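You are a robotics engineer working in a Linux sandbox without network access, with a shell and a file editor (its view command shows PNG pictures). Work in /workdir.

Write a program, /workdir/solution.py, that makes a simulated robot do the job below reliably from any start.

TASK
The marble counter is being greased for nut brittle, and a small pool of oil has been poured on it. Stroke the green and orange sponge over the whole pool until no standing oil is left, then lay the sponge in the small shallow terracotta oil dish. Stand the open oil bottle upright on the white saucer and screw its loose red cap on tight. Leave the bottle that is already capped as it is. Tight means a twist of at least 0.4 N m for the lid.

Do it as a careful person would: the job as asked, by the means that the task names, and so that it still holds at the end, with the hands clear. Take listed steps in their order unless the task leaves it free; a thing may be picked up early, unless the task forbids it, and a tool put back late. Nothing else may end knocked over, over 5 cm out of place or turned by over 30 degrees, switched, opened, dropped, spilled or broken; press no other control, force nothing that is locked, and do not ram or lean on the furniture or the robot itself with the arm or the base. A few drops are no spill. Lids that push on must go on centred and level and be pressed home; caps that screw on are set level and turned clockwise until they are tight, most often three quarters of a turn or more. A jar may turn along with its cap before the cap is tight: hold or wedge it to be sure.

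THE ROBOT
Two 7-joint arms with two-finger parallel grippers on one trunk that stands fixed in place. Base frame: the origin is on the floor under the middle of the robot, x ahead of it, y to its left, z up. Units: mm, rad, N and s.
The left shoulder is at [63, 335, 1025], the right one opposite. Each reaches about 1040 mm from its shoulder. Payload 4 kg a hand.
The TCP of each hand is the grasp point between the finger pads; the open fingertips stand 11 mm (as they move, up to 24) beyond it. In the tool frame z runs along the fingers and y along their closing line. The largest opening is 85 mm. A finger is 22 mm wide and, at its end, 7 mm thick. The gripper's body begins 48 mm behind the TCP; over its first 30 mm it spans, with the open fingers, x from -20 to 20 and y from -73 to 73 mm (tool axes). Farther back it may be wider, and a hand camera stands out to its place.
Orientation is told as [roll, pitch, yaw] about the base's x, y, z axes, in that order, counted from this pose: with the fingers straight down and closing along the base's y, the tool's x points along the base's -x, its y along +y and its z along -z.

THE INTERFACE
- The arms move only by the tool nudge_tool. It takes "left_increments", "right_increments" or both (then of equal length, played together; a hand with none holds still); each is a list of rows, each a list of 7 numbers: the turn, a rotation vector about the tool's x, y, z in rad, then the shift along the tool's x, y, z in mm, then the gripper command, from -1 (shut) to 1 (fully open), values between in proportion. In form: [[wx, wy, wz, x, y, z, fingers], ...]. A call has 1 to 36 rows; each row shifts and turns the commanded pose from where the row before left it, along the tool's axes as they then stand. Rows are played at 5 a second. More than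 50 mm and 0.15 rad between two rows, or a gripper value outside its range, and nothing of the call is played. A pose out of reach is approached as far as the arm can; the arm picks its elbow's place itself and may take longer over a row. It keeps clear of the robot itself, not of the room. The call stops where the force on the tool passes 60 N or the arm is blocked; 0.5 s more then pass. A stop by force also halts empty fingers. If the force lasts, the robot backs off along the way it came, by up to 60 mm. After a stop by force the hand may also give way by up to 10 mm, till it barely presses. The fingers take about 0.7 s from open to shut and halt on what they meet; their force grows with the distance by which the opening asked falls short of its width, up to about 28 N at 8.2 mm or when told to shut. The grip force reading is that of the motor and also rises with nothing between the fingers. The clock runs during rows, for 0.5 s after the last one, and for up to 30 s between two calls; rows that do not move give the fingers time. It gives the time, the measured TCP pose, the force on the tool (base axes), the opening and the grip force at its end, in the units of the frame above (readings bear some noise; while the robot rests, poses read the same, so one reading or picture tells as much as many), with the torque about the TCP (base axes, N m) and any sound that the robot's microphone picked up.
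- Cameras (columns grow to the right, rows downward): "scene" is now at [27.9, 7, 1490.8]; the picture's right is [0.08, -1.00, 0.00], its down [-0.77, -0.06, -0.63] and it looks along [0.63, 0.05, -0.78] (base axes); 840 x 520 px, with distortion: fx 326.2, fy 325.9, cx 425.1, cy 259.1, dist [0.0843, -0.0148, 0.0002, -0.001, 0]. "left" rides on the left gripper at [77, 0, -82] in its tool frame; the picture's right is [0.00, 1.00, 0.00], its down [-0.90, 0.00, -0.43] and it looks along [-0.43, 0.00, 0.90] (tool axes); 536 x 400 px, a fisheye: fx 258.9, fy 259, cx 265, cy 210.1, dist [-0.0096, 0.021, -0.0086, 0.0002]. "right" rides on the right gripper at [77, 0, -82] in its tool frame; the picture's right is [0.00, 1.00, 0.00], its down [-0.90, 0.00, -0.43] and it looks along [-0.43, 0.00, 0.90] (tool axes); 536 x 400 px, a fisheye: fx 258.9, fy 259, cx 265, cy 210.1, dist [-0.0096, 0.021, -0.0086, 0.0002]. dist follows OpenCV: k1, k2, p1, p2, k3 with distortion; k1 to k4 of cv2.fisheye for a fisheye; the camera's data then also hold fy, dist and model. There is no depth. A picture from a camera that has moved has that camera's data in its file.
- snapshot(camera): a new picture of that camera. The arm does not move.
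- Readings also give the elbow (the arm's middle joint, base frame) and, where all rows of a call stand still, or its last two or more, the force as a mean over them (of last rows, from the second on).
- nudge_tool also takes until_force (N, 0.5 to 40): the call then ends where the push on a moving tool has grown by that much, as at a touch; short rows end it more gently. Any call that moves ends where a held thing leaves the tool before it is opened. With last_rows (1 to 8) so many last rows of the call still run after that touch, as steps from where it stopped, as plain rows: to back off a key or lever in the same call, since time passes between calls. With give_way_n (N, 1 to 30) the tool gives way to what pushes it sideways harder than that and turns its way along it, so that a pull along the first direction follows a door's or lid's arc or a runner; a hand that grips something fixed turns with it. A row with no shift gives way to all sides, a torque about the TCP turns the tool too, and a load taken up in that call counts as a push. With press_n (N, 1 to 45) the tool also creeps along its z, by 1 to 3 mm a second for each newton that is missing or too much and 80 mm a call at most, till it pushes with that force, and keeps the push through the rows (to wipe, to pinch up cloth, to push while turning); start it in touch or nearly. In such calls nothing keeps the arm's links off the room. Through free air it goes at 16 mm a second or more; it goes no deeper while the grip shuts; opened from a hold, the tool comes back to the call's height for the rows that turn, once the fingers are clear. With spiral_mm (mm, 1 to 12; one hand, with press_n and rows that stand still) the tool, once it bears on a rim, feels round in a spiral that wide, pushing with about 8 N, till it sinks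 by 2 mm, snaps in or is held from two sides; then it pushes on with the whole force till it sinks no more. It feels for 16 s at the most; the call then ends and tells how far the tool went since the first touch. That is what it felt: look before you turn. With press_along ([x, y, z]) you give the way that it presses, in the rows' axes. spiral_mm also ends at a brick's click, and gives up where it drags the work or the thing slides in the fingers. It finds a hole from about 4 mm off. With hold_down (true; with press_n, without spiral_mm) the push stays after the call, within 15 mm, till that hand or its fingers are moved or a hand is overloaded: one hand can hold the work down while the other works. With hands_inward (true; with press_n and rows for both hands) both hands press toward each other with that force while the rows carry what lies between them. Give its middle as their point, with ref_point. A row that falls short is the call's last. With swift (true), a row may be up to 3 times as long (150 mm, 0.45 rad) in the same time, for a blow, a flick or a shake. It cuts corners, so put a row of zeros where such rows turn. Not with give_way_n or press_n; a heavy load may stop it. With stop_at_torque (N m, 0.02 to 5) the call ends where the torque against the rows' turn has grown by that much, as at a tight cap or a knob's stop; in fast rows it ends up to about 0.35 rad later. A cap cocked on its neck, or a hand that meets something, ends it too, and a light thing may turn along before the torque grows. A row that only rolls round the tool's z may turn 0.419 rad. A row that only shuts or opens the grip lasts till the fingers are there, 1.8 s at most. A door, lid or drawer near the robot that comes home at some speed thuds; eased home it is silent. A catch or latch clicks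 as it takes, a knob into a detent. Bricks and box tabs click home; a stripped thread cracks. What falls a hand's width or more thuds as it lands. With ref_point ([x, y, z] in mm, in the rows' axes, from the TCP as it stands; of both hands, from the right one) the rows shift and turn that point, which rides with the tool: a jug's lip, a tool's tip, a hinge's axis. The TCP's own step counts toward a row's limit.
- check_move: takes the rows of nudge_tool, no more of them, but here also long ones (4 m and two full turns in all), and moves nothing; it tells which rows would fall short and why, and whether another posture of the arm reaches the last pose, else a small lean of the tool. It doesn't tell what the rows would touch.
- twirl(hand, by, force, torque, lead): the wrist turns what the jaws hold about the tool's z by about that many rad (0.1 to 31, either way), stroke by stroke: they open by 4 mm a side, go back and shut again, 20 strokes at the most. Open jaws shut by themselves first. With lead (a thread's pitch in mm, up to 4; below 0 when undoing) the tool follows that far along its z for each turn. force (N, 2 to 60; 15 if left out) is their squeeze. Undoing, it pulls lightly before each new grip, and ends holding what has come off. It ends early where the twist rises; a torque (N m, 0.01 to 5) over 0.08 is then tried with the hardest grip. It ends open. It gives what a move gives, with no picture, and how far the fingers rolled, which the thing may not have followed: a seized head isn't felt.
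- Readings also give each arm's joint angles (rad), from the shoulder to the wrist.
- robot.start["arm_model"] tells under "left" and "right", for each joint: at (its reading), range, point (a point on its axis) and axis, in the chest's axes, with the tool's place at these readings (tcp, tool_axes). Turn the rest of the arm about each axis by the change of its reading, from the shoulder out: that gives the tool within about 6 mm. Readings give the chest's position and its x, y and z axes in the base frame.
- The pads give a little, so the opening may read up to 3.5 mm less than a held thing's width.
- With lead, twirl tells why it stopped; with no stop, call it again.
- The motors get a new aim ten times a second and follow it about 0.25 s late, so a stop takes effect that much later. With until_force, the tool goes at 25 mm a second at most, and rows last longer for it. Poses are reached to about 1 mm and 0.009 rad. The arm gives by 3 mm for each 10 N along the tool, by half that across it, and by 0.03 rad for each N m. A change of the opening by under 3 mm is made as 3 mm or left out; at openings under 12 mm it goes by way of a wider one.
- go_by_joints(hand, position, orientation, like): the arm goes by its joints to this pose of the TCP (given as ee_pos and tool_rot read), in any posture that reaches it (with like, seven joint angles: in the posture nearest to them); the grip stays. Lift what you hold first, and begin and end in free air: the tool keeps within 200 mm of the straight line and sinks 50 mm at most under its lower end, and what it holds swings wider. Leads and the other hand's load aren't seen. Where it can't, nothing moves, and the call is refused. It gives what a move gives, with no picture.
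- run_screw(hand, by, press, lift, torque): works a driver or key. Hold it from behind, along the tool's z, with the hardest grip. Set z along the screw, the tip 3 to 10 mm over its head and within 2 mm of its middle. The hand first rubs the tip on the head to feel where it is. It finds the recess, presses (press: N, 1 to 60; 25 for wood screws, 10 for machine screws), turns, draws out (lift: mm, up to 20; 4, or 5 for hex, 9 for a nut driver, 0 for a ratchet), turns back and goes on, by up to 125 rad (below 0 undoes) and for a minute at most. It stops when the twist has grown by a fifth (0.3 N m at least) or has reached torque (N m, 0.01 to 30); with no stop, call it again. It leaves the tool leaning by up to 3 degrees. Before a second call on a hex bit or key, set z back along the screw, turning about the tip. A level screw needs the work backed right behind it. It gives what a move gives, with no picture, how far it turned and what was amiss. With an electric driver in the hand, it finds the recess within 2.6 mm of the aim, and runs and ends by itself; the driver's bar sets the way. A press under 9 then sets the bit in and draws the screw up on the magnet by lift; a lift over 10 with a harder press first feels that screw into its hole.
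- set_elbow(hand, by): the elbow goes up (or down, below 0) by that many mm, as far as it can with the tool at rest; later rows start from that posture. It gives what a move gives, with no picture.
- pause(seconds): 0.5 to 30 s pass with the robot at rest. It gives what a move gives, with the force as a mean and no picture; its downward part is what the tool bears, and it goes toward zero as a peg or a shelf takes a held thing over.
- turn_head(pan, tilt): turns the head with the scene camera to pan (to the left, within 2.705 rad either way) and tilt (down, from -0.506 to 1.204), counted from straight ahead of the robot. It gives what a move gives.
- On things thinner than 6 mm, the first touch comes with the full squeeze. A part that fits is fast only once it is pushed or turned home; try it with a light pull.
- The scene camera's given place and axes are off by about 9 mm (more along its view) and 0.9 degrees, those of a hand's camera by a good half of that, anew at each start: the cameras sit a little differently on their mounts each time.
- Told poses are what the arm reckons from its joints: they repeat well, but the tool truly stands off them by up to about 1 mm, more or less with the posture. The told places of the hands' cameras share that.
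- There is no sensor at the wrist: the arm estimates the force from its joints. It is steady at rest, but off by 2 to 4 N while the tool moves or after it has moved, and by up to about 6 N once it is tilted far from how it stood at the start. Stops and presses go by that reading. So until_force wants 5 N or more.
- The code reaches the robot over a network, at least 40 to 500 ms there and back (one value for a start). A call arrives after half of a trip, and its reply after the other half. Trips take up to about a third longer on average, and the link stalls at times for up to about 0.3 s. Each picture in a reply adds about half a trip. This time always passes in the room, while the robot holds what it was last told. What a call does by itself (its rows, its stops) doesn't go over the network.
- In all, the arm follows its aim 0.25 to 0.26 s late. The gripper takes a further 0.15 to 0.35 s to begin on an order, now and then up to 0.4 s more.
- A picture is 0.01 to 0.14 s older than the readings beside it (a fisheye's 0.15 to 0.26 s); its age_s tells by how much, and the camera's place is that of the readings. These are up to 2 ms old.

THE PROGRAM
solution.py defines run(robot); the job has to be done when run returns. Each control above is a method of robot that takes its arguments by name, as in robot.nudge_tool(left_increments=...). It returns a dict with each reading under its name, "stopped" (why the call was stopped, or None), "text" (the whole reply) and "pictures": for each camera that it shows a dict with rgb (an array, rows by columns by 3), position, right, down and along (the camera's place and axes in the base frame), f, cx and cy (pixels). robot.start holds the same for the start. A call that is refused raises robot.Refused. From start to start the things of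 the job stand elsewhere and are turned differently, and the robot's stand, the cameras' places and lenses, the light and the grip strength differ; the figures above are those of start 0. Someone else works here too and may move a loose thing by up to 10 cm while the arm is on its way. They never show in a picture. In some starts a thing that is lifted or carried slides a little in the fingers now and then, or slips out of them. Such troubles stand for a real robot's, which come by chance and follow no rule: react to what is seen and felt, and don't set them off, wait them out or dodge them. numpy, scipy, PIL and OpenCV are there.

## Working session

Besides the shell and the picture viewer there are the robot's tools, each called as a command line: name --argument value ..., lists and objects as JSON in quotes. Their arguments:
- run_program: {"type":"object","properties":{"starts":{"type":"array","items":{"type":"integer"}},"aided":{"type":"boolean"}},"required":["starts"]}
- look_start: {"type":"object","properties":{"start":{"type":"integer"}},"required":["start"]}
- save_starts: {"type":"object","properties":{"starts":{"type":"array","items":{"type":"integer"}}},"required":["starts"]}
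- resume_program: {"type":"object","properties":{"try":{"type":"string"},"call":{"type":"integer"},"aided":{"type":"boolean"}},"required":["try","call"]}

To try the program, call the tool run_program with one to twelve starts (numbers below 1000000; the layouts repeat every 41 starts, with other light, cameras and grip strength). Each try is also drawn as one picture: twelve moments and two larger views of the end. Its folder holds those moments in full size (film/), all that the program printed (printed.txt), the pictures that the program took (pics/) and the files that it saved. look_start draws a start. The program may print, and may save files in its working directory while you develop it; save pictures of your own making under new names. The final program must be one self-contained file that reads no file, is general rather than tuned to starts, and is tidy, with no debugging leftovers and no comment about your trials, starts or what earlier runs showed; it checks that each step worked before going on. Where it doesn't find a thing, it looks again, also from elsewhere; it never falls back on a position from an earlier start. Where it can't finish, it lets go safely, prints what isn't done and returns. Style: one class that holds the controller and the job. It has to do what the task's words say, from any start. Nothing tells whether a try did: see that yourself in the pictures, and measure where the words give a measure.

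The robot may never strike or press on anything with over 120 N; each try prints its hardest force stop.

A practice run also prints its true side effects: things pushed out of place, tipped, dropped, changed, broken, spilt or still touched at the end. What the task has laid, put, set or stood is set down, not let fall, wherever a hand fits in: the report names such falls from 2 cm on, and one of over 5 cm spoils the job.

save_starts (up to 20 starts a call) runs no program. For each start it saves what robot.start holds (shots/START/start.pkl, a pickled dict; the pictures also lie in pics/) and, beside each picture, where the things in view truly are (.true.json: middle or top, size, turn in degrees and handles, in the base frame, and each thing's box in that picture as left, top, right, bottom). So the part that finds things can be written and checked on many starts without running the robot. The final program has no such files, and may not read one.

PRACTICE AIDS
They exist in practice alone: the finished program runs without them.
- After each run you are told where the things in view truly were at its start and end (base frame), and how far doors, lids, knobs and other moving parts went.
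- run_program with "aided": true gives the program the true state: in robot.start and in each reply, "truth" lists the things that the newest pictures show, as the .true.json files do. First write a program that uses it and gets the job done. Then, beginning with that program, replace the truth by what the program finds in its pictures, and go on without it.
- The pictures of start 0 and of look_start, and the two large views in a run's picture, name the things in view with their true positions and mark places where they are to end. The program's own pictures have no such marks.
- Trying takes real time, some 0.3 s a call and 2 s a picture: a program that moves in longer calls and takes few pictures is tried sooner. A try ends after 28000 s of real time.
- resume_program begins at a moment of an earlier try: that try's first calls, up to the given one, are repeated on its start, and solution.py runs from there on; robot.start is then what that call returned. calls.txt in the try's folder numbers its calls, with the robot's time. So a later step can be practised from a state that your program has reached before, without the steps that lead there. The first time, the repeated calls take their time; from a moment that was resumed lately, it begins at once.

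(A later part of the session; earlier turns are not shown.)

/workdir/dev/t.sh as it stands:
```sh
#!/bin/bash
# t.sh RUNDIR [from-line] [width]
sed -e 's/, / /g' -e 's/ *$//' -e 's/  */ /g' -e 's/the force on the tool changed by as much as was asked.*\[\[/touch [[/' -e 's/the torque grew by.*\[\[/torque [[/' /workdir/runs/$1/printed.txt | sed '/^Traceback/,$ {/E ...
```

run_program --starts '[2,3,4,5,6,7,8,9,10,11,12,13]' --aided true

```text
start 2: the program ran to its end; ended at 276 s after 147 calls; force stops 1, the hardest at 81 N; side effects: oil bottle is still touched; picture: runs/018_start2/film.png
truly, at the start (base frame, mm): polishing pad middle [540.0, -40.0, 946.0]; board oil dish middle [553.0, 80.0, 941.0], turned -89.0 degrees; oil bottle middle [896.0, 114.0, 1029.0], turned 11.0 degrees; saucer middle [383.0, -45.0, 938.0], turned 118.0 degrees; hob front left knob middle [440.0, 260.0, 950.0], turned to 0.0 degrees (shut 0.0, open 160.0); hob back left knob middle [560.0, 260.0, 950.0], turned to 0.0 degrees (shut 0.0, open 160.0); curtain ring middle [282.0, 85.0, 870.0], slid to 0.0 (shut 0.0, open 80.0); curtain ring middle [282.0, 221.0, 870.0], slid to 0.0 (shut 0.0, open 160.0); curtain ring middle [282.0, 312.0, 870.0], slid to 0.0 (shut 0.0, open 241.0); lid middle [670.0, -50.0, 938.0], turned -90.0 degrees
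truly, at the end (base frame, mm): polishing pad middle [550.0, 78.0, 968.0]; board oil dish middle [553.0, 80.0, 941.0], turned -89.0 degrees; oil bottle middle [396.0, -50.0, 1036.0], turned -37.0 degrees; saucer middle [383.0, -45.0, 938.0], turned 118.0 degrees; lid middle [407.0, -47.0, 1133.0], turned -128.0 degrees; curtain ring middle [282.0, 85.0, 870.0], slid to 0.0 (shut 0.0, open 80.0); hob front left knob middle [440.0, 260.0, 950.0], turned to 0.0 degrees (shut 0.0, open 160.0); curtain ring middle [282.0, 221.0, 870.0], slid to 0.0 (shut 0.0, open 160.0); hob back left knob middle [560.0, 260.0, 950.0], turned to 0.0 degrees (shut 0.0, open 160.0); curtain ring middle [282.0, 444.0, 870.0], slid to 0.0 (shut 0.0, open 321.0); curtain ring middle [282.0, -282.0, 700.0], slid to 0.0 (shut 0.0, open 80.0); curtain ring middle [282.0, 312.0, 870.0], slid to 0.0 (shut 0.0, open 241.0); curtain ring middle [282.0, 548.0, 870.0], slid to 0.0 (shut 0.0, open 401.0); hob back right knob middle [680.0, 260.0, 950.0], turned to 0.0 degrees (shut 0.0, open 160.0); vinegar bottle middle [787.0, 136.0, 1029.0], turned -80.0 degrees
truly, parts that move: hob front left knob turns from 0 (shut) to 160 (open) degrees: 0 at the start, 0 to 0 on the way, 0 at the end; hob back left knob turns from 0 (shut) to 160 (open) degrees: 0 at the start, 0 to 0 on the way, 0 at the end; curtain ring slides from 0 (shut) to 80 (open) mm: 0 at the start, 0 to 0 on the way, 0 at the end; curtain ring slides from 0 (shut) to 160 (open) mm: 0 at the start, 0 to 0 on the way, 0 at the end; curtain ring slides from 0 (shut) to 241 (open) mm: 0 at the start, 0 to 0 on the way, 0 at the end; curtain ring slides from 0 (shut) to 321 (open) mm: 0 at the start, 0 to 0 on the way, 0 at the end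; curtain ring slides from 0 (shut) to 401 (open) mm: 0 at the start, 0 to 0 on the way, 0 at the end; hob back right knob turns from 0 (shut) to 160 (open) degrees: 0 at the start, 0 to 0 on the way, 0 at the end

start 3: the program ran to its end; ended at 341 s after 164 calls; force stops 0; side effects: none; picture: runs/018_start3/film.png
truly, at the start (base frame, mm): polishing pad middle [617.0, -121.0, 946.0]; board oil dish middle [572.0, 59.0, 941.0], turned -169.0 degrees; oil bottle middle [774.0, -17.0, 1029.0], turned 156.0 degrees; saucer middle [385.0, -109.0, 938.0], turned 8.0 degrees; hob front left knob middle [490.0, 210.0, 950.0], turned to 0.0 degrees (shut 0.0, open 160.0); curtain ring middle [332.0, 171.0, 870.0], slid to 0.0 (shut 0.0, open 160.0); curtain ring middle [332.0, 35.0, 870.0], slid to 0.0 (shut 0.0, open 80.0); hob back left knob middle [610.0, 210.0, 950.0], turned to 0.0 degrees (shut 0.0, open 160.0); curtain ring middle [332.0, 262.0, 870.0], slid to 0.0 (shut 0.0, open 241.0)
truly, at the end (base frame, mm): polishing pad middle [570.0, 58.0, 968.0]; board oil dish middle [572.0, 59.0, 941.0], turned -169.0 degrees; oil bottle middle [388.0, -108.0, 1034.0], turned 159.0 degrees; saucer middle [385.0, -109.0, 938.0], turned 8.0 degrees; lid middle [388.0, -108.0, 1129.0], turned -26.0 degrees; curtain ring middle [332.0, 394.0, 870.0], slid to 0.0 (shut 0.0, open 321.0); hob front left knob middle [490.0, 210.0, 950.0], turned to 0.0 degrees (shut 0.0, open 160.0); curtain ring middle [332.0, 498.0, 870.0], slid to 0.0 (shut 0.0, open 401.0); curtain ring middle [332.0, 262.0, 870.0], slid to 0.0 (shut 0.0, open 241.0); curtain ring middle [332.0, 617.0, 870.0], slid to 0.0 (shut 0.0, open 481.0); curtain ring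 middle [332.0, 171.0, 870.0], slid to 0.0 (shut 0.0, open 160.0); hob back left knob middle [610.0, 210.0, 950.0], turned to 0.0 degrees (shut 0.0, open 160.0)
truly, parts that move: hob front left knob turns from 0 (shut) to 160 (open) degrees: 0 at the start, 0 to 0 on the way, 0 at the end; curtain ring slides from 0 (shut) to 160 (open) mm: 0 at the start, 0 to 0 on the way, 0 at the end; curtain ring slides from 0 (shut) to 80 (open) mm: 0 at the start, 0 to 0 on the way, 0 at the end; hob back left knob turns from 0 (shut) to 160 (open) degrees: 0 at the start, 0 to 0 on the way, 0 at the end; curtain ring slides from 0 (shut) to 241 (open) mm: 0 at the start, 0 to 0 on the way, 0 at the end; curtain ring slides from 0 (shut) to 321 (open) mm: 0 at the start, 0 to 0 on the way, 0 at the end; curtain ring slides from 0 (shut) to 401 (open) mm: 0 at the start, 0 to 0 on the way, 0 at the end; curtain ring slides from 0 (shut) to 481 (open) mm: 0 at the start, 0 to 0 on the way, 0 at the end

start 4: the program ran to its end; ended at 337 s after 166 calls; force stops 0; side effects: none; picture: runs/018_start4/film.png
truly, at the start (base frame, mm): polishing pad middle [562.0, -131.0, 946.0]; board oil dish middle [544.0, 7.0, 941.0], turned -4.0 degrees; oil bottle middle [938.0, 53.0, 1029.0], turned -44.0 degrees; saucer middle [365.0, -145.0, 938.0], turned -90.0 degrees; hob front left knob middle [440.0, 160.0, 950.0], turned to 0.0 degrees (shut 0.0, open 160.0); hob back left knob middle [560.0, 160.0, 950.0], turned to 0.0 degrees (shut 0.0, open 160.0); curtain ring middle [282.0, 121.0, 870.0], slid to 0.0 (shut 0.0, open 160.0); curtain ring middle [282.0, -15.0, 870.0], slid to 0.0 (shut 0.0, open 80.0); lid middle [670.0, -150.0, 938.0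], turned -90.0 degrees; hob back right knob middle [680.0, 160.0, 950.0], turned to 0.0 degrees (shut 0.0, open 160.0)
truly, at the end (base frame, mm): polishing pad middle [544.0, 4.0, 968.0]; board oil dish middle [544.0, 7.0, 941.0], turned -4.0 degrees; oil bottle middle [367.0, -145.0, 1034.0], turned -93.0 degrees; saucer middle [365.0, -145.0, 938.0], turned -90.0 degrees; lid middle [367.0, -145.0, 1129.0], turned 108.0 degrees; curtain ring middle [282.0, 448.0, 870.0], slid to 0.0 (shut 0.0, open 401.0); curtain ring middle [282.0, 344.0, 870.0], slid to 0.0 (shut 0.0, open 321.0); hob front left knob middle [440.0, 160.0, 950.0], turned to 0.0 degrees (shut 0.0, open 160.0); curtain ring middle [282.0, 567.0, 870.0], slid to 0.0 (shut 0.0, open 481.0); curtain ring middle [282.0, 212.0, 870.0], slid to 0.0 (shut 0.0, open 241.0); hob back left knob middle [560.0, 160.0, 950.0], turned to 0.0 degrees (shut 0.0, open 160.0)
truly, parts that move: hob front left knob turns from 0 (shut) to 160 (open) degrees: 0 at the start, 0 to 0 on the way, 0 at the end; hob back left knob turns from 0 (shut) to 160 (open) degrees: 0 at the start, 0 to 0 on the way, 0 at the end; curtain ring slides from 0 (shut) to 160 (open) mm: 0 at the start, 0 to 0 on the way, 0 at the end; curtain ring slides from 0 (shut) to 80 (open) mm: 0 at the start, 0 to 0 on the way, 0 at the end; hob back right knob turns from 0 (shut) to 160 (open) degrees: 0 at the start, 0 to 0 on the way, 0 at the end; curtain ring slides from 0 (shut) to 562 (open) mm: 0 at the start, 0 to 0 on the way, 0 at the end; curtain ring slides from 0 (shut) to 401 (open) mm: 0 at the start, 0 to 0 on the way, 0 at the end; curtain ring slides from 0 (shut) to 321 (open) mm: 0 at the start, 0 to 0 on the way, 0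 at the end

start 5: the program ran to its end; ended at 413 s after 221 calls; force stops 0; side effects: oil bottle is still touched; oil bottle/cap is still touched; picture: runs/018_start5/film.png
truly, at the start (base frame, mm): polishing pad middle [523.0, -123.0, 946.0]; board oil dish middle [568.0, 2.0, 941.0], turned -99.0 degrees; oil bottle middle [862.0, 49.0, 1029.0], turned -100.0 degrees; saucer middle [348.0, -136.0, 938.0], turned 78.0 degrees; hob front left knob middle [390.0, 160.0, 950.0], turned to 0.0 degrees (shut 0.0, open 160.0); hob back left knob middle [510.0, 160.0, 950.0], turned to 0.0 degrees (shut 0.0, open 160.0); curtain ring middle [232.0, 121.0, 870.0], slid to 0.0 (shut 0.0, open 160.0); lid middle [737.0, 36.0, 1123.0], turned -80.0 degrees; hob back right knob middle [630.0, 160.0, 950.0], turned to 0.0 degrees (shut 0.0, open 160.0); curtain ring middle [232.0, -15.0, 870.0], slid to 0.0 (shut 0.0, open 80.0); lid middle [620.0, -150.0, 938.0], turned -90.0 degrees; vinegar bottle middle [737.0, 36.0, 1029.0], turned -80.0 degrees
truly, at the end (base frame, mm): polishing pad middle [565.0, -1.0, 968.0]; board oil dish middle [568.0, 2.0, 941.0], turned -99.0 degrees; oil bottle middle [352.0, -140.0, 1034.0], turned -162.0 degrees; saucer middle [348.0, -136.0, 938.0], turned 78.0 degrees; lid middle [352.0, -142.0, 1141.0], turned -68.0 degrees; curtain ring middle [232.0, -15.0, 870.0], slid to 0.0 (shut 0.0, open 80.0); hob front left knob middle [390.0, 160.0, 950.0], turned to 0.0 degrees (shut 0.0, open 160.0); curtain ring middle [232.0, 121.0, 870.0], slid to 0.0 (shut 0.0, open 160.0); hob back left knob middle [510.0, 160.0, 950.0], turned to 0.0 degrees (shut 0.0, open 160.0); curtain ring middle [232.0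, 212.0, 870.0], slid to 0.0 (shut 0.0, open 241.0); curtain ring middle [232.0, -382.0, 700.0], slid to -0.0 (shut 0.0, open 80.0); hob back right knob middle [630.0, 160.0, 950.0], turned to 0.0 degrees (shut 0.0, open 160.0); vinegar bottle middle [737.0, 36.0, 1029.0], turned -80.0 degrees; lid middle [737.0, 36.0, 1123.0], turned -80.0 degrees
truly, parts that move: hob front left knob turns from 0 (shut) to 160 (open) degrees: 0 at the start, 0 to 0 on the way, 0 at the end; hob back left knob turns from 0 (shut) to 160 (open) degrees: 0 at the start, 0 to 0 on the way, 0 at the end; curtain ring slides from 0 (shut) to 160 (open) mm: 0 at the start, 0 to 0 on the way, 0 at the end; hob back right knob turns from 0 (shut) to 160 (open) degrees: 0 at the start, 0 to 0 on the way, 0 at the end; curtain ring slides from 0 (shut) to 80 (open) mm: 0 at the start, 0 to 0 on the way, -0 at the end; curtain ring slides from 0 (shut) to 401 (open) mm: 0 at the start, 0 to 0 on the way, 0 at the end; curtain ring slides from 0 (shut) to 321 (open) mm: 0 at the start, 0 to 0 on the way, 0 at the end; curtain ring slides from 0 (shut) to 481 (open) mm: 0 at the start, 0 to 0 on the way, 0 at the end

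start 6: the program ran to its end; ended at 401 s after 221 calls; force stops 0; side effects: oil bottle is still touched; oil bottle/cap is still touched; picture: runs/018_start6/film.png
truly, at the start (base frame, mm): polishing pad middle [619.0, -45.0, 946.0]; board oil dish middle [581.0, 136.0, 941.0], turned 65.0 degrees; oil bottle middle [743.0, 110.0, 1029.0], turned -5.0 degrees; saucer middle [415.0, -45.0, 938.0], turned -90.0 degrees; hob front left knob middle [490.0, 260.0, 950.0], turned to 0.0 degrees (shut 0.0, open 160.0); curtain ring middle [332.0, 221.0, 870.0], slid to 0.0 (shut 0.0, open 160.0); curtain ring middle [332.0, 312.0, 870.0], slid to 0.0 (shut 0.0, open 241.0); curtain ring middle [332.0, 85.0, 870.0], slid to 0.0 (shut 0.0, open 80.0); hob back left knob middle [610.0, 260.0, 950.0], turned to 0.0 degrees (shut 0.0, open 160.0)
truly, at the end (base frame, mm): polishing pad middle [579.0, 134.0, 968.0]; board oil dish middle [581.0, 136.0, 941.0], turned 65.0 degrees; oil bottle middle [416.0, -45.0, 1034.0], turned -17.0 degrees; saucer middle [415.0, -45.0, 938.0], turned -90.0 degrees; lid middle [414.0, -46.0, 1141.0], turned -168.0 degrees; curtain ring middle [332.0, 85.0, 870.0], slid to 0.0 (shut 0.0, open 80.0); curtain ring middle [332.0, 221.0, 870.0], slid to 0.0 (shut 0.0, open 160.0); hob front left knob middle [490.0, 260.0, 950.0], turned to 0.0 degrees (shut 0.0, open 160.0); hob back left knob middle [610.0, 260.0, 950.0], turned to 0.0 degrees (shut 0.0, open 160.0); curtain ring middle [332.0, 312.0, 870.0], slid to 0.0 (shut 0.0, open 241.0); curtain ring middle [332.0, -282.0, 700.0], slid to 0.0 (shut 0.0, open 80.0); hob back right knob middle [730.0, 260.0, 950.0], turned to 0.0 degrees (shut 0.0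, open 160.0)
truly, parts that move: hob front left knob turns from 0 (shut) to 160 (open) degrees: 0 at the start, 0 to 0 on the way, 0 at the end; curtain ring slides from 0 (shut) to 160 (open) mm: 0 at the start, 0 to 0 on the way, 0 at the end; curtain ring slides from 0 (shut) to 241 (open) mm: 0 at the start, 0 to 0 on the way, 0 at the end; curtain ring slides from 0 (shut) to 80 (open) mm: 0 at the start, 0 to 0 on the way, 0 at the end; hob back left knob turns from 0 (shut) to 160 (open) degrees: 0 at the start, 0 to 0 on the way, 0 at the end; curtain ring slides from 0 (shut) to 321 (open) mm: 0 at the start, 0 to 0 on the way, 0 at the end; curtain ring slides from 0 (shut) to 401 (open) mm: 0 at the start, 0 to 0 on the way, 0 at the end; hob back right knob turns from 0 (shut) to 160 (open) degrees: 0 at the start, 0 to 0 on the way, 0 at the end

start 7: the program ran to its end; ended at 380 s after 203 calls; force stops 0; side effects: oil bottle is still touched; oil bottle/cap is still touched; picture: runs/018_start7/film.png
truly, at the start (base frame, mm): polishing pad middle [554.0, -126.0, 946.0]; board oil dish middle [676.0, 55.0, 941.0], turned 177.0 degrees; oil bottle middle [794.0, -82.0, 1029.0], turned -82.0 degrees; saucer middle [407.0, -137.0, 938.0], turned -164.0 degrees; hob front left knob middle [490.0, 160.0, 950.0], turned to 0.0 degrees (shut 0.0, open 160.0); curtain ring middle [332.0, 121.0, 870.0], slid to 0.0 (shut 0.0, open 160.0); hob back left knob middle [610.0, 160.0, 950.0], turned to 0.0 degrees (shut 0.0, open 160.0); curtain ring middle [332.0, 212.0, 870.0], slid to 0.0 (shut 0.0, open 241.0); curtain ring middle [332.0, 344.0, 870.0], slid to 0.0 (shut 0.0, open 321.0)
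truly, at the end (base frame, mm): polishing pad middle [677.0, 56.0, 968.0]; board oil dish middle [676.0, 55.0, 941.0], turned 177.0 degrees; oil bottle middle [409.0, -136.0, 1034.0], turned -66.0 degrees; saucer middle [407.0, -137.0, 938.0], turned -164.0 degrees; lid middle [411.0, -136.0, 1141.0], turned -39.0 degrees; curtain ring middle [332.0, 121.0, 870.0], slid to 0.0 (shut 0.0, open 160.0); hob front left knob middle [490.0, 160.0, 950.0], turned to 0.0 degrees (shut 0.0, open 160.0); hob back left knob middle [610.0, 160.0, 950.0], turned to 0.0 degrees (shut 0.0, open 160.0); curtain ring middle [332.0, 212.0, 870.0], slid to 0.0 (shut 0.0, open 241.0); curtain ring middle [332.0, -382.0, 700.0], slid to 0.0 (shut 0.0, open 80.0); hob back right knob middle [730.0, 160.0, 950.0], turned to 0.0 degrees (shut 0.0, open 160.0)
truly, parts that move: hob front left knob turns from 0 (shut) to 160 (open) degrees: 0 at the start, 0 to 0 on the way, 0 at the end; curtain ring slides from 0 (shut) to 160 (open) mm: 0 at the start, 0 to 0 on the way, 0 at the end; hob back left knob turns from 0 (shut) to 160 (open) degrees: 0 at the start, 0 to 0 on the way, 0 at the end; curtain ring slides from 0 (shut) to 241 (open) mm: 0 at the start, 0 to 0 on the way, 0 at the end; curtain ring slides from 0 (shut) to 321 (open) mm: 0 at the start, 0 to 0 on the way, 0 at the end; curtain ring slides from 0 (shut) to 401 (open) mm: 0 at the start, 0 to 0 on the way, 0 at the end; curtain ring slides from 0 (shut) to 481 (open) mm: 0 at the start, 0 to 0 on the way, 0 at the end; curtain ring slides from 0 (shut) to 562 (open) mm: 0 at the start, 0 to 0 on the way, 0 at the end

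start 8: the program ran to its end; ended at 424 s after 194 calls; force stops 0; side effects: none; picture: runs/018_start8/film.png
truly, at the start (base frame, mm): polishing pad middle [573.0, -122.0, 946.0]; board oil dish middle [695.0, -62.0, 941.0], turned -178.0 degrees; oil bottle middle [805.0, -50.0, 1029.0], turned -95.0 degrees; saucer middle [391.0, -153.0, 938.0], turned 3.0 degrees; hob front left knob middle [490.0, 160.0, 950.0], turned to 0.0 degrees (shut 0.0, open 160.0); curtain ring middle [332.0, 121.0, 870.0], slid to 0.0 (shut 0.0, open 160.0); hob back left knob middle [610.0, 160.0, 950.0], turned to 0.0 degrees (shut 0.0, open 160.0); curtain ring middle [332.0, 212.0, 870.0], slid to 0.0 (shut 0.0, open 241.0); curtain ring middle [332.0, 344.0, 870.0], slid to 0.0 (shut 0.0, open 321.0)
truly, at the end (base frame, mm): polishing pad middle [694.0, -61.0, 968.0]; board oil dish middle [695.0, -62.0, 941.0], turned -178.0 degrees; oil bottle middle [395.0, -150.0, 1034.0], turned -68.0 degrees; saucer middle [391.0, -153.0, 938.0], turned 3.0 degrees; lid middle [395.0, -150.0, 1130.0], turned 167.0 degrees; curtain ring middle [332.0, 448.0, 870.0], slid to 0.0 (shut 0.0, open 401.0); curtain ring middle [332.0, 344.0, 870.0], slid to 0.0 (shut 0.0, open 321.0); curtain ring middle [332.0, 567.0, 870.0], slid to 0.0 (shut 0.0, open 481.0); hob front left knob middle [490.0, 160.0, 950.0], turned to 0.0 degrees (shut 0.0, open 160.0); curtain ring middle [332.0, 212.0, 870.0], slid to 0.0 (shut 0.0, open 241.0); curtain ring middle [332.0, 652.0, 870.0], slid to 0.0 (shut 0.0, open 562.0)
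truly, parts that move: hob front left knob turns from 0 (shut) to 160 (open) degrees: 0 at the start, 0 to 0 on the way, 0 at the end; curtain ring slides from 0 (shut) to 160 (open) mm: 0 at the start, 0 to 0 on the way, 0 at the end; hob back left knob turns from 0 (shut) to 160 (open) degrees: 0 at the start, 0 to 0 on the way, 0 at the end; curtain ring slides from 0 (shut) to 241 (open) mm: 0 at the start, 0 to 0 on the way, 0 at the end; curtain ring slides from 0 (shut) to 321 (open) mm: 0 at the start, 0 to 0 on the way, 0 at the end; curtain ring slides from 0 (shut) to 401 (open) mm: 0 at the start, 0 to 0 on the way, 0 at the end; curtain ring slides from 0 (shut) to 481 (open) mm: 0 at the start, 0 to 0 on the way, 0 at the end; curtain ring slides from 0 (shut) to 562 (open) mm: 0 at the start, 0 to 0 on the way, 0 at the end

start 9: the program ran to its end; ended at 414 s after 223 calls; force stops 0; side effects: oil bottle is still touched; oil bottle/cap is still touched; picture: runs/018_start9/film.png
truly, at the start (base frame, mm): polishing pad middle [542.0, -124.0, 946.0]; board oil dish middle [624.0, 55.0, 941.0], turned 130.0 degrees; oil bottle middle [912.0, 132.0, 1029.0], turned 146.0 degrees; saucer middle [372.0, -108.0, 938.0], turned -87.0 degrees; hob front left knob middle [440.0, 210.0, 950.0], turned to 0.0 degrees (shut 0.0, open 160.0); hob back left knob middle [560.0, 210.0, 950.0], turned to 0.0 degrees (shut 0.0, open 160.0); curtain ring middle [282.0, 171.0, 870.0], slid to 0.0 (shut 0.0, open 160.0); curtain ring middle [282.0, 262.0, 870.0], slid to 0.0 (shut 0.0, open 241.0); curtain ring middle [282.0, 35.0, 870.0], slid to 0.0 (shut 0.0, open 80.0); lid middle [670.0, -100.0, 938.0], turned -90.0 degrees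; hob back right knob middle [680.0, 210.0, 950.0], turned to 0.0 degrees (shut 0.0, open 160.0); curtain ring middle [282.0, 394.0, 870.0], slid to 0.0 (shut 0.0, open 321.0)
truly, at the end (base frame, mm): polishing pad middle [623.0, 53.0, 968.0]; board oil dish middle [624.0, 55.0, 941.0], turned 130.0 degrees; oil bottle middle [371.0, -106.0, 1034.0], turned 85.0 degrees; saucer middle [372.0, -108.0, 938.0], turned -87.0 degrees; lid middle [373.0, -107.0, 1141.0], turned -80.0 degrees; curtain ring middle [282.0, 35.0, 870.0], slid to 0.0 (shut 0.0, open 80.0); curtain ring middle [282.0, 171.0, 870.0], slid to 0.0 (shut 0.0, open 160.0); hob front left knob middle [440.0, 210.0, 950.0], turned to 0.0 degrees (shut 0.0, open 160.0); hob back left knob middle [560.0, 210.0, 950.0], turned to 0.0 degrees (shut 0.0, open 160.0); curtain ring middle [282.0, -332.0, 700.0], slid to 0.0 (shut 0.0, open 80.0); curtain ring middle [282.0, 262.0, 870.0], slid to 0.0 (shut 0.0, open 241.0); hob back right knob middle [680.0, 210.0, 950.0], turned to 0.0 degrees (shut 0.0, open 160.0)
truly, parts that move: hob front left knob turns from 0 (shut) to 160 (open) degrees: 0 at the start, 0 to 0 on the way, 0 at the end; hob back left knob turns from 0 (shut) to 160 (open) degrees: 0 at the start, 0 to 0 on the way, 0 at the end; curtain ring slides from 0 (shut) to 160 (open) mm: 0 at the start, 0 to 0 on the way, 0 at the end; curtain ring slides from 0 (shut) to 241 (open) mm: 0 at the start, 0 to 0 on the way, 0 at the end; curtain ring slides from 0 (shut) to 80 (open) mm: 0 at the start, 0 to 0 on the way, 0 at the end; hob back right knob turns from 0 (shut) to 160 (open) degrees: 0 at the start, 0 to 0 on the way, 0 at the end; curtain ring slides from 0 (shut) to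 321 (open) mm: 0 at the start, 0 to 0 on the way, 0 at the end; curtain ring slides from 0 (shut) to 401 (open) mm: 0 at the start, 0 to 0 on the way, 0 at the end

start 10: the program ran to its end; ended at 259 s after 148 calls; force stops 1, the hardest at 69 N; side effects: oil bottle is still touched; picture: runs/018_start10/film.png
truly, at the start (base frame, mm): polishing pad middle [600.0, -64.0, 946.0]; board oil dish middle [589.0, 49.0, 941.0], turned 178.0 degrees; oil bottle middle [739.0, 123.0, 1029.0], turned 8.0 degrees; saucer middle [467.0, -98.0, 938.0], turned 179.0 degrees; hob front left knob middle [490.0, 210.0, 950.0], turned to 0.0 degrees (shut 0.0, open 160.0); curtain ring middle [332.0, 171.0, 870.0], slid to 0.0 (shut 0.0, open 160.0); curtain ring middle [332.0, 262.0, 870.0], slid to 0.0 (shut 0.0, open 241.0); curtain ring middle [332.0, 35.0, 870.0], slid to 0.0 (shut 0.0, open 80.0); hob back left knob middle [610.0, 210.0, 950.0], turned to 0.0 degrees (shut 0.0, open 160.0); curtain ring middle [332.0, 394.0, 870.0], slid to 0.0 (shut 0.0, open 321.0)
truly, at the end (base frame, mm): polishing pad middle [588.0, 48.0, 968.0]; board oil dish middle [589.0, 49.0, 941.0], turned 178.0 degrees; oil bottle middle [478.0, -108.0, 1036.0], turned 12.0 degrees; saucer middle [467.0, -98.0, 938.0], turned 179.0 degrees; lid middle [483.0, -94.0, 1133.0], turned -121.0 degrees; curtain ring middle [332.0, 35.0, 870.0], slid to 0.0 (shut 0.0, open 80.0); hob front left knob middle [490.0, 210.0, 950.0], turned to 0.0 degrees (shut 0.0, open 160.0); curtain ring middle [332.0, 171.0, 870.0], slid to 0.0 (shut 0.0, open 160.0); hob back left knob middle [610.0, 210.0, 950.0], turned to 0.0 degrees (shut 0.0, open 160.0); curtain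 ring middle [332.0, 394.0, 870.0], slid to 0.0 (shut 0.0, open 321.0); curtain ring middle [332.0, 498.0, 870.0], slid to 0.0 (shut 0.0, open 401.0); curtain ring middle [332.0, 262.0, 870.0], slid to 0.0 (shut 0.0, open 241.0); curtain ring middle [332.0, -332.0, 700.0], slid to 0.0 (shut 0.0, open 80.0); hob back right knob middle [730.0, 210.0, 950.0], turned to 0.0 degrees (shut 0.0, open 160.0); vinegar bottle middle [837.0, 86.0, 1029.0], turned -80.0 degrees; lid middle [837.0, 86.0, 1123.0], turned -80.0 degrees
truly, parts that move: hob front left knob turns from 0 (shut) to 160 (open) degrees: 0 at the start, 0 to 0 on the way, 0 at the end; curtain ring slides from 0 (shut) to 160 (open) mm: 0 at the start, 0 to 0 on the way, 0 at the end; curtain ring slides from 0 (shut) to 241 (open) mm: 0 at the start, 0 to 0 on the way, 0 at the end; curtain ring slides from 0 (shut) to 80 (open) mm: 0 at the start, 0 to 0 on the way, 0 at the end; hob back left knob turns from 0 (shut) to 160 (open) degrees: 0 at the start, 0 to 0 on the way, 0 at the end; curtain ring slides from 0 (shut) to 321 (open) mm: 0 at the start, 0 to 0 on the way, 0 at the end; curtain ring slides from 0 (shut) to 401 (open) mm: 0 at the start, 0 to 0 on the way, 0 at the end; curtain ring slides from 0 (shut) to 481 (open) mm: 0 at the start, 0 to 0 on the way, 0 at the end

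start 11: the program ran to its end; ended at 372 s after 205 calls; force stops 0; side effects: oil bottle is still touched; oil bottle/cap is still touched; picture: runs/018_start11/film.png
truly, at the start (base frame, mm): polishing pad middle [477.0, -8.0, 946.0]; board oil dish middle [480.0, 111.0, 941.0], turned 19.0 degrees; oil bottle middle [685.0, -20.0, 1029.0], turned -26.0 degrees; saucer middle [315.0, -95.0, 938.0], turned -90.0 degrees; hob front left knob middle [390.0, 210.0, 950.0], turned to 0.0 degrees (shut 0.0, open 160.0); hob back left knob middle [510.0, 210.0, 950.0], turned to 0.0 degrees (shut 0.0, open 160.0); curtain ring middle [232.0, 171.0, 870.0], slid to 0.0 (shut 0.0, open 160.0); curtain ring middle [232.0, 262.0, 870.0], slid to 0.0 (shut 0.0, open 241.0); curtain ring middle [232.0, 35.0, 870.0], slid to 0.0 (shut 0.0, open 80.0); hob back right knob middle [630.0, 210.0, 950.0], turned to 0.0 degrees (shut 0.0, open 160.0); lid middle [737.0, 86.0, 1123.0], turned -80.0 degrees; lid middle [620.0, -100.0, 938.0], turned -90.0 degrees
truly, at the end (base frame, mm): polishing pad middle [478.0, 107.0, 968.0]; board oil dish middle [480.0, 111.0, 941.0], turned 19.0 degrees; oil bottle middle [315.0, -95.0, 1034.0], turned -21.0 degrees; saucer middle [315.0, -95.0, 938.0], turned -90.0 degrees; lid middle [317.0, -92.0, 1141.0], turned -49.0 degrees; curtain ring middle [232.0, 35.0, 870.0], slid to 0.0 (shut 0.0, open 80.0); curtain ring middle [232.0, 171.0, 870.0], slid to 0.0 (shut 0.0, open 160.0); hob front left knob middle [390.0, 210.0, 950.0], turned to 0.0 degrees (shut 0.0, open 160.0); hob back left knob middle [510.0, 210.0, 950.0], turned to 0.0 degrees (shut 0.0, open 160.0); curtain ring middle [232.0,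 262.0, 870.0], slid to 0.0 (shut 0.0, open 241.0); hob back right knob middle [630.0, 210.0, 950.0], turned to 0.0 degrees (shut 0.0, open 160.0)
truly, parts that move: hob front left knob turns from 0 (shut) to 160 (open) degrees: 0 at the start, 0 to 0 on the way, 0 at the end; hob back left knob turns from 0 (shut) to 160 (open) degrees: 0 at the start, 0 to 0 on the way, 0 at the end; curtain ring slides from 0 (shut) to 160 (open) mm: 0 at the start, 0 to 0 on the way, 0 at the end; curtain ring slides from 0 (shut) to 241 (open) mm: 0 at the start, 0 to 0 on the way, 0 at the end; curtain ring slides from 0 (shut) to 80 (open) mm: 0 at the start, 0 to 0 on the way, 0 at the end; hob back right knob turns from 0 (shut) to 160 (open) degrees: 0 at the start, 0 to 0 on the way, 0 at the end; curtain ring slides from 0 (shut) to 321 (open) mm: 0 at the start, 0 to 0 on the way, 0 at the end; curtain ring slides from 0 (shut) to 401 (open) mm: 0 at the start, 0 to 0 on the way, 0 at the end

start 12: the program ran to its end; ended at 425 s after 224 calls; force stops 0; side effects: oil bottle is still touched; oil bottle/cap is still touched; picture: runs/018_start12/film.png
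truly, at the start (base frame, mm): polishing pad middle [563.0, -51.0, 946.0]; board oil dish middle [659.0, 89.0, 941.0], turned 172.0 degrees; oil bottle middle [929.0, 108.0, 1029.0], turned -177.0 degrees; saucer middle [350.0, -50.0, 938.0], turned 163.0 degrees; hob front left knob middle [440.0, 260.0, 950.0], turned to 0.0 degrees (shut 0.0, open 160.0); hob back left knob middle [560.0, 260.0, 950.0], turned to 0.0 degrees (shut 0.0, open 160.0); curtain ring middle [282.0, 221.0, 870.0], slid to 0.0 (shut 0.0, open 160.0); curtain ring middle [282.0, 85.0, 870.0], slid to 0.0 (shut 0.0, open 80.0); curtain ring middle [282.0, 312.0, 870.0], slid to 0.0 (shut 0.0, open 241.0); lid middle [670.0, -50.0, 938.0], turned -90.0 degrees
truly, at the end (base frame, mm): polishing pad middle [658.0, 89.0, 968.0]; board oil dish middle [659.0, 89.0, 941.0], turned 172.0 degrees; oil bottle middle [351.0, -53.0, 1034.0], turned 134.0 degrees; saucer middle [350.0, -50.0, 938.0], turned 164.0 degrees; lid middle [350.0, -56.0, 1142.0], turned -158.0 degrees; curtain ring middle [282.0, 85.0, 870.0], slid to 0.0 (shut 0.0, open 80.0); curtain ring middle [282.0, 221.0, 870.0], slid to 0.0 (shut 0.0, open 160.0); hob front left knob middle [440.0, 260.0, 950.0], turned to 0.0 degrees (shut 0.0, open 160.0); hob back left knob middle [560.0, 260.0, 950.0], turned to 0.0 degrees (shut 0.0, open 160.0); curtain ring middle [282.0, -282.0, 700.0], slid to 0.0 (shut 0.0, open 80.0); curtain ring middle [282.0, 312.0, 870.0], slid to 0.0 (shut 0.0, open 241.0)
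truly, parts that move: hob front left knob turns from 0 (shut) to 160 (open) degrees: 0 at the start, 0 to 0 on the way, 0 at the end; hob back left knob turns from 0 (shut) to 160 (open) degrees: 0 at the start, 0 to 0 on the way, 0 at the end; curtain ring slides from 0 (shut) to 160 (open) mm: 0 at the start, 0 to 0 on the way, 0 at the end; curtain ring slides from 0 (shut) to 80 (open) mm: 0 at the start, 0 to 0 on the way, 0 at the end; curtain ring slides from 0 (shut) to 241 (open) mm: 0 at the start, 0 to 0 on the way, 0 at the end; curtain ring slides from 0 (shut) to 321 (open) mm: 0 at the start, 0 to 0 on the way, 0 at the end; curtain ring slides from 0 (shut) to 401 (open) mm: 0 at the start, 0 to 0 on the way, 0 at the end; hob back right knob turns from 0 (shut) to 160 (open) degrees: 0 at the start, 0 to 0 on the way, 0 at the end

start 13: the program ran to its end; ended at 433 s after 234 calls; force stops 0; side effects: oil bottle is still touched; oil bottle/cap is still touched; picture: runs/018_start13/film.png
truly, at the start (base frame, mm): polishing pad middle [552.0, -110.0, 946.0]; board oil dish middle [623.0, 78.0, 941.0], turned -97.0 degrees; oil bottle middle [960.0, 60.0, 1029.0], turned 121.0 degrees; saucer middle [398.0, -79.0, 938.0], turned 6.0 degrees; hob front left knob middle [440.0, 210.0, 950.0], turned to 0.0 degrees (shut 0.0, open 160.0); hob back left knob middle [560.0, 210.0, 950.0], turned to 0.0 degrees (shut 0.0, open 160.0); curtain ring middle [282.0, 171.0, 870.0], slid to 0.0 (shut 0.0, open 160.0); curtain ring middle [282.0, 35.0, 870.0], slid to 0.0 (shut 0.0, open 80.0); curtain ring middle [282.0, 262.0, 870.0], slid to 0.0 (shut 0.0, open 241.0); lid middle [670.0, -100.0, 938.0], turned -90.0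 degrees; hob back right knob middle [680.0, 210.0, 950.0], turned to 0.0 degrees (shut 0.0, open 160.0)
truly, at the end (base frame, mm): polishing pad middle [622.0, 77.0, 968.0]; board oil dish middle [623.0, 78.0, 941.0], turned -97.0 degrees; oil bottle middle [399.0, -80.0, 1034.0], turned 70.0 degrees; saucer middle [398.0, -79.0, 938.0], turned 6.0 degrees; lid middle [398.0, -82.0, 1141.0], turned -162.0 degrees; curtain ring middle [282.0, 35.0, 870.0], slid to 0.0 (shut 0.0, open 80.0); hob front left knob middle [440.0, 210.0, 950.0], turned to 0.0 degrees (shut 0.0, open 160.0); curtain ring middle [282.0, 171.0, 870.0], slid to 0.0 (shut 0.0, open 160.0); hob back left knob middle [560.0, 210.0, 950.0], turned to 0.0 degrees (shut 0.0, open 160.0); curtain ring middle [282.0, 262.0, 870.0], slid to 0.0 (shut 0.0, open 241.0); hob back right knob middle [680.0, 210.0, 950.0], turned to 0.0 degrees (shut 0.0, open 160.0); curtain ring middle [282.0, -332.0, 700.0], slid to 0.0 (shut 0.0, open 80.0); lid middle [787.0, 86.0, 1123.0], turned -80.0 degrees; vinegar bottle middle [787.0, 86.0, 1029.0], turned -80.0 degrees
truly, parts that move: hob front left knob turns from 0 (shut) to 160 (open) degrees: 0 at the start, 0 to 0 on the way, 0 at the end; hob back left knob turns from 0 (shut) to 160 (open) degrees: 0 at the start, 0 to 0 on the way, 0 at the end; curtain ring slides from 0 (shut) to 160 (open) mm: 0 at the start, 0 to 0 on the way, 0 at the end; curtain ring slides from 0 (shut) to 80 (open) mm: 0 at the start, 0 to 0 on the way, 0 at the end; curtain ring slides from 0 (shut) to 241 (open) mm: 0 at the start, 0 to 0 on the way, 0 at the end; hob back right knob turns from 0 (shut) to 160 (open) degrees: 0 at the start, 0 to 0 on the way, 0 at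 the end; curtain ring slides from 0 (shut) to 481 (open) mm: 0 at the start, 0 to 0 on the way, 0 at the end; curtain ring slides from 0 (shut) to 321 (open) mm: 0 at the start, 0 to 0 on the way, 0 at the end
```

```bash
cd /workdir; for s in 2 10 5 11 3; do echo "== $s"; dev/t.sh 018_start$s 1 190 | awk '/plan cap/{f=1} f' | grep -v "find\|   lid\|^\[[0-9]* t[0-9]*\] lid" | head -26; done
```

```text
== 2
[107 t208] plan cap left [665. -45.1 958.3] [-30. 15.] 154
[117 t223] grip left 0.0 -> 31.7 F 29.1 [664.9 -48.6 959.3]
[118 t224] INHAND cap [-0.1 0.2 21.6 0. ] at [669.0 -51.0 956.0]
[121 t232] ahead cap 0.0
[124 t237] put_down cap True [-0. 0.4 10.7]
[126 t240] feel 0.10 (0.11 0.09) pull -0.1 (7.5) [ 378.7 -42.5 1152.9] hd -0.88
[128 t245] feel 0.29 (0.22 0.36) pull -0.9 (8.4) [ 382.9 -41.4 1152.2] hd -1.72
[130 t248] feel 0.32 (0.25 0.39) pull -0.4 (-2.4) [ 382.6 -41.9 1152.3] hd -1.73
While screwing the cap on: the cap hasn't taken the thread.
[132 t250] TRUTH oil bottle [382.0 -46.0 1034.0] -> [382.0 -46.0 1039.0] tilt 0 held ['cap' None]
[133 t254] TRUTH oil bottle [382.0 -46.0 1039.0] -> [439.0 -57.0 1030.0] tilt 39 held ['cap' None]
[133 t254] INHAND cap [-12.9 -5.9 38.8 40. ] at [500.0 -56.0 1106.0]
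[133 t254] stopped: row 14 (left hand): the force on the tool passed its limit at 81 N (the readings are from after the stop); the commanded pose is now the me [[-3.4 -0.4 6.3]]
[133 t254] ARM left [ 494.1 -57. 1146.9] [-73.7 19.4] err [-170.8 -8.4 167.6] elbow [17.9 23.9 -1.3] [0.469 0.471 -0.279 0.997 -0.059 1.405 0.585]
While putting back: the left hand was stopped: stopped in row 14 (left hand): the force on the tool passed its limit at 81 N (the readings are from after the stop); the commanded pose is now
[134 t256] INHAND cap [-14.3 -4.2 39.1 43. ] at [498.0 -56.0 1110.0]
[134 t256] put_down cap False [ -0.6 -0.3 192.3]
[135 t258] TRUTH oil bottle [439.0 -56.0 1031.0] -> [431.0 -56.0 1034.0] tilt 30 held [None None]
[135 t258] TRUTH lid [498.0 -56.0 1110.0] -> [479.0 -58.0 1119.0] tilt 30 held [None None]
[136 t261] TRUTH oil bottle [431.0 -56.0 1034.0] -> [423.0 -57.0 1036.0] tilt 23 held [None None]
[136 t261] TRUTH lid [479.0 -58.0 1119.0] -> [461.0 -62.0 1125.0] tilt 23 held [None None]
[137 t262] TRUTH oil bottle [423.0 -57.0 1036.0] -> [397.0 -50.0 1036.0] tilt 8 held [None None]
[137 t262] TRUTH lid [461.0 -62.0 1125.0] -> [410.0 -47.0 1133.0] tilt 8 held [None None]
[137 t262] ARM right [399.1 -52.4 980. ] [97.6 80.1] err [-13. 97.6 -17.3] elbow [ 2.9 23.2 -4.9] [0.03 0.761 0.127 2.056 -1.325 1.566 2.618]
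While letting go: row 1 steps farther than a row can; nothing moved.
[138 t266] ARM right [399.2 -52.5 980. ] [97.6 80.1] err [ 69.2 347.5 -260. ] elbow [ 2.7 23.3 -4.7] [0.03 0.761 0.127 2.056 -1.325 1.566 2.618]
== 10
[106 t194] plan cap left [710.9 -94.5 959.2] [-30. 30.] 132
[116 t208] grip left 0.0 -> 31.6 F 41.7 [711.3 -97.1 959.8]
[117 t209] INHAND cap [-2.9 -0.1 23.9 0. ] at [720.0 -102.0 956.0]
[120 t216] ahead cap 0.5
[124 t222] put_down cap True [0. 0.5 1.2]
[126 t225] feel 0.01 (0.04 -0.01) pull -2.0 (9.2) [ 460.2 -90. 1153.3] hd -0.87
[128 t230] feel -0.07 (0.00 -0.15) pull -1.8 (7.5) [ 467.4 -88.3 1152.7] hd -1.72
[130 t232] feel -0.17 (-0.25 -0.08) pull -1.9 (-2.2) [ 467.2 -89.1 1153. ] hd -1.72
While screwing the cap on: the cap hasn't taken the thread.
[132 t234] TRUTH oil bottle [466.0 -97.0 1034.0] -> [466.0 -97.0 1039.0] tilt 0 held ['cap' None]
[133 t238] TRUTH oil bottle [466.0 -97.0 1039.0] -> [516.0 -101.0 1029.0] tilt 40 held ['cap' None]
[133 t238] INHAND cap [-13.6 -2.5 38.9 40. ] at [575.0 -80.0 1104.0]
[133 t238] stopped: row 14 (left hand): the force on the tool passed its limit at 69 N (the readings are from after the stop); the commanded pose is now the me [[-2.5 1.7 6.1]]
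[133 t238] ARM left [ 568.5 -70.5 1143.7] [-71.1 34.9] err [-142.8 26.6 163.9] elbow [2.5 8. 0.6] [0.445 0.475 -0.063 1.103 -0.403 1.122 0.846]
While putting back: the left hand was stopped: stopped in row 14 (left hand): the force on the tool passed its limit at 69 N (the readings are from after the stop); the commanded pose is now
[134 t239] TRUTH oil bottle [516.0 -101.0 1029.0] -> [508.0 -97.0 1034.0] tilt 31 held ['cap' None]
[134 t239] INHAND cap [-18.5 16.5 21.6 31. ] at [553.0 -74.0 1117.0]
[134 t239] put_down cap False [ 0.8 -0.6 185.6]
[135 t241] TRUTH oil bottle [508.0 -97.0 1034.0] -> [497.0 -93.0 1036.0] tilt 21 held [None None]
[135 t241] TRUTH lid [553.0 -74.0 1117.0] -> [520.0 -68.0 1127.0] tilt 21 held [None None]
[137 t245] TRUTH oil bottle [496.0 -92.0 1036.0] -> [478.0 -108.0 1036.0] tilt 8 held [None None]
[137 t245] TRUTH lid [519.0 -65.0 1127.0] -> [483.0 -94.0 1133.0] tilt 8 held [None None]
[137 t245] ARM right [ 483.8 -104.7 987.1] [84.8 76.9] err [ 8.9 97. -22.7] elbow [ -17.4 -124. -34.8] [-0.588 0.834 -0.599 1.951 -1.141 1.047 2.367]
While letting go: row 1 steps farther than a row can; nothing moved.
[139 t252] set_elbow right 54.723938817671524
[139 t252] ARM right [ 483.7 -105. 987.1] [84.6 76.9] err [ 153.7 295. -252.9] elbow [ -8. -62.9 -13.1] [-0.396 0.757 -0.304 1.958 -1.26 1.241 2.447]
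== 5
[110 t210] plan cap right [ 622.6 -142.2 956. ] [0. 0.] 184
[120 t224] grip right 0.0 -> 31.5 F 30.8 [ 620.5 -151.7 956.5]
[121 t225] INHAND cap [-0.6 0.2 17.9 0. ] at [620.0 -152.0 956.0]
[124 t233] ahead cap 0.5
[126 t236] put_down cap True [-0.1 0. 10.4]
[128 t240] feel -0.18 (0.09 -0.45) pull 2.5 (6.0) [ 350.7 -141.6 1159.4] hd 1.22
[130 t244] feel -0.13 (0.20 -0.46) pull 1.9 (5.8) [ 350.3 -141.5 1159.5] hd 0.37
[132 t247] feel -0.20 (0.07 -0.48) pull 1.8 (-0.7) [ 350.6 -141.7 1161.6] hd 0.37
While screwing the cap on: the cap hasn't taken the thread.
[136 t258] put_down cap True [0.3 0.5 0. ]
[142 t275] plan bottle left [ 350.8 -142. 1001. ] [-130. 80.] 115
[153 t292] grip left 0 -> 67.2 F 30.4 [ 352.6 -138.2 1001.5]
[153 t292] plan cap right [ 619.9 -151.3 956. ] [0. 0.] 186
[163 t305] grip right 0.0 -> 31.5 F 31.0 [ 619.9 -152.2 957.2]
[167 t314] ahead cap 2.5
[171 t319] put_down cap True [-0.4 0.5 11.1]
[173 t323] feel -0.12 (0.10 -0.35) pull 0.9 (8.3) [ 351.5 -141.5 1160. ] hd 1.22
[175 t327] feel -0.06 (0.16 -0.29) pull 0.2 (7.7) [ 351.4 -140.9 1160. ] hd 0.38
[177 t330] feel -0.07 (0.15 -0.29) pull 1.4 (-0.3) [ 352.1 -142.1 1162. ] hd 0.37
While screwing the cap on: the cap hasn't taken the thread.
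[181 t340] put_down cap True [-0.6 0.5 0. ]
[187 t357] plan bottle left [ 351.8 -142.2 1001. ] [-130. 80.] 115
[198 t374] grip left 0 -> 67.2 F 30.3 [ 352.3 -139.5 1000.9]
[198 t374] plan cap right [ 619.9 -152.1 956. ] [0. 0.] 186
[208 t387] grip right 0.0 -> 31.5 F 31.0 [ 619.4 -152.1 956.6]
[212 t397] ahead cap 2.5
== 11
[136 t251] plan cap right [621.5 -94.9 956.6] [0. 3.] 179
[146 t264] grip right 0.0 -> 31.5 F 36.9 [617.1 -99. 957. ]
[147 t266] INHAND cap [ 1.5 0.1 18.3 0. ] at [620.0 -99.0 957.0]
[150 t273] ahead cap 4.0
[154 t279] put_down cap True [0.2 0.1 9.8]
[156 t282] feel -0.18 (0.08 -0.44) pull -1.0 (8.0) [ 315.2 -94.3 1159.3] hd 1.57
[158 t286] feel -0.24 (0.02 -0.50) pull -1.2 (8.2) [ 314.9 -94. 1159.6] hd 0.72
[160 t289] feel -0.26 (-0.02 -0.50) pull -1.1 (-1.2) [ 314.4 -94.1 1161.1] hd 0.72
While screwing the cap on: the cap hasn't taken the thread.
[164 t300] put_down cap True [ 0.5 0. -0.5]
[170 t317] plan bottle left [ 315.3 -93.5 1001. ] [-110. 80.] 117
[181 t334] grip left 0 -> 67.2 F 36.9 [ 315.5 -92.5 1001.8]
[181 t334] plan cap right [617.6 -99. 956.6] [0. 3.] 180
[191 t348] grip right 0.0 -> 31.5 F 36.5 [616.5 -96.1 957.2]
[195 t356] ahead cap 5.0
[198 t361] put_down cap True [ 0.6 -0.3 10.7]
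[200 t364] feel -0.12 (0.04 -0.28) pull -1.4 (9.8) [ 314.5 -95.8 1160.1] hd 1.57
[202 t369] feel -0.10 (0.12 -0.32) pull -2.3 (9.1) [ 314.2 -95.3 1160.4] hd 0.72
[204 t371] feel -0.15 (-0.03 -0.26) pull -2.2 (0.2) [ 312.7 -96.1 1162.6] hd 0.72
While screwing the cap on: the cap hasn't taken the thread.
 if self.troubles > 2 or self.state['time'] > 350: raise Abort('troubles')
<run_path>.Abort: troubles
== 3
[106 t221] plan cap left [715.8 -94. 959. ] [-30. 24.] 133
[116 t236] grip left 0.0 -> 31.4 F 32.8 [713.6 -95.7 959.5]
[117 t238] INHAND cap [-2.1 -0.1 22.5 0. ] at [720.0 -99.0 956.0]
[120 t247] ahead cap 0.5
[121 t249] INHAND cap [-2.8 0.4 21.5 4. ] at [388.0 -108.0 1144.0]
[124 t254] put_down cap True [-0.4 -0.1 1.3]
[126 t258] feel 0.08 (-0.12 0.29) pull 2.2 (7.9) [ 384.7 -101.6 1153.3] hd -1.05
[127 t261] INHAND cap [-3. 0.5 21.7 0. ] at [388.0 -107.0 1131.0]
[128 t263] feel 0.19 (0.12 0.26) pull 1.9 (5.7) [ 390.4 -101.2 1152. ] hd -1.90
[130 t266] feel 0.08 (-0.01 0.18) pull 4.0 (-5.1) [ 390.9 -100.9 1152.5] hd -1.90
[135 t277] grip left 0 -> 31.1 F 33.2 [ 383.9 -107. 1150.2]
[136 t278] feel 0.09 (-0.01 0.19) pull 1.3 (1.7) [ 383.9 -107. 1150.2] hd -0.18
[142 t293] grip left 0 -> 31.1 F 32.8 [ 383.8 -107. 1150.3]
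[143 t295] feel 0.04 (-0.10 0.18) pull -0.5 (-0.6) [ 383.8 -107. 1150.3] hd -0.17
[147 t308] grip left 0 -> 31.4 F 32.9 [ 383.5 -106.7 1150.1]
[148 t310] feel -0.01 (-0.08 0.06) pull 1.4 (0.2) [ 383.5 -106.7 1150.1] hd -0.17
[149 t312] stopped: row 5 (left hand): torque [[1.0 0.9 0.0]]
[149 t312] ARM left [ 383.7 -105.8 1150. ] [-26.3 18.2] err [-6.6 -3.2 0.8] elbow [-16.1 -10.1 -0. ] [1.175 0.353 0.241 1.148 0.068 1.372 -0.504]
[151 t314] feel 0.43 (0.36 0.51) pull 1.8 (1.0) [ 384.6 -105.2 1150. ] hd -0.52
[153 t317] feel 0.64 (0.49 0.78) pull 1.4 (0.0) [ 384.9 -104.9 1149.9] hd -0.60
[155 t320] feel 0.78 (0.61 0.95) pull 2.1 (-0.9) [ 384.8 -104.7 1149.9] hd -0.67
[163 t338] go_by_joints left None
The job is done.
```

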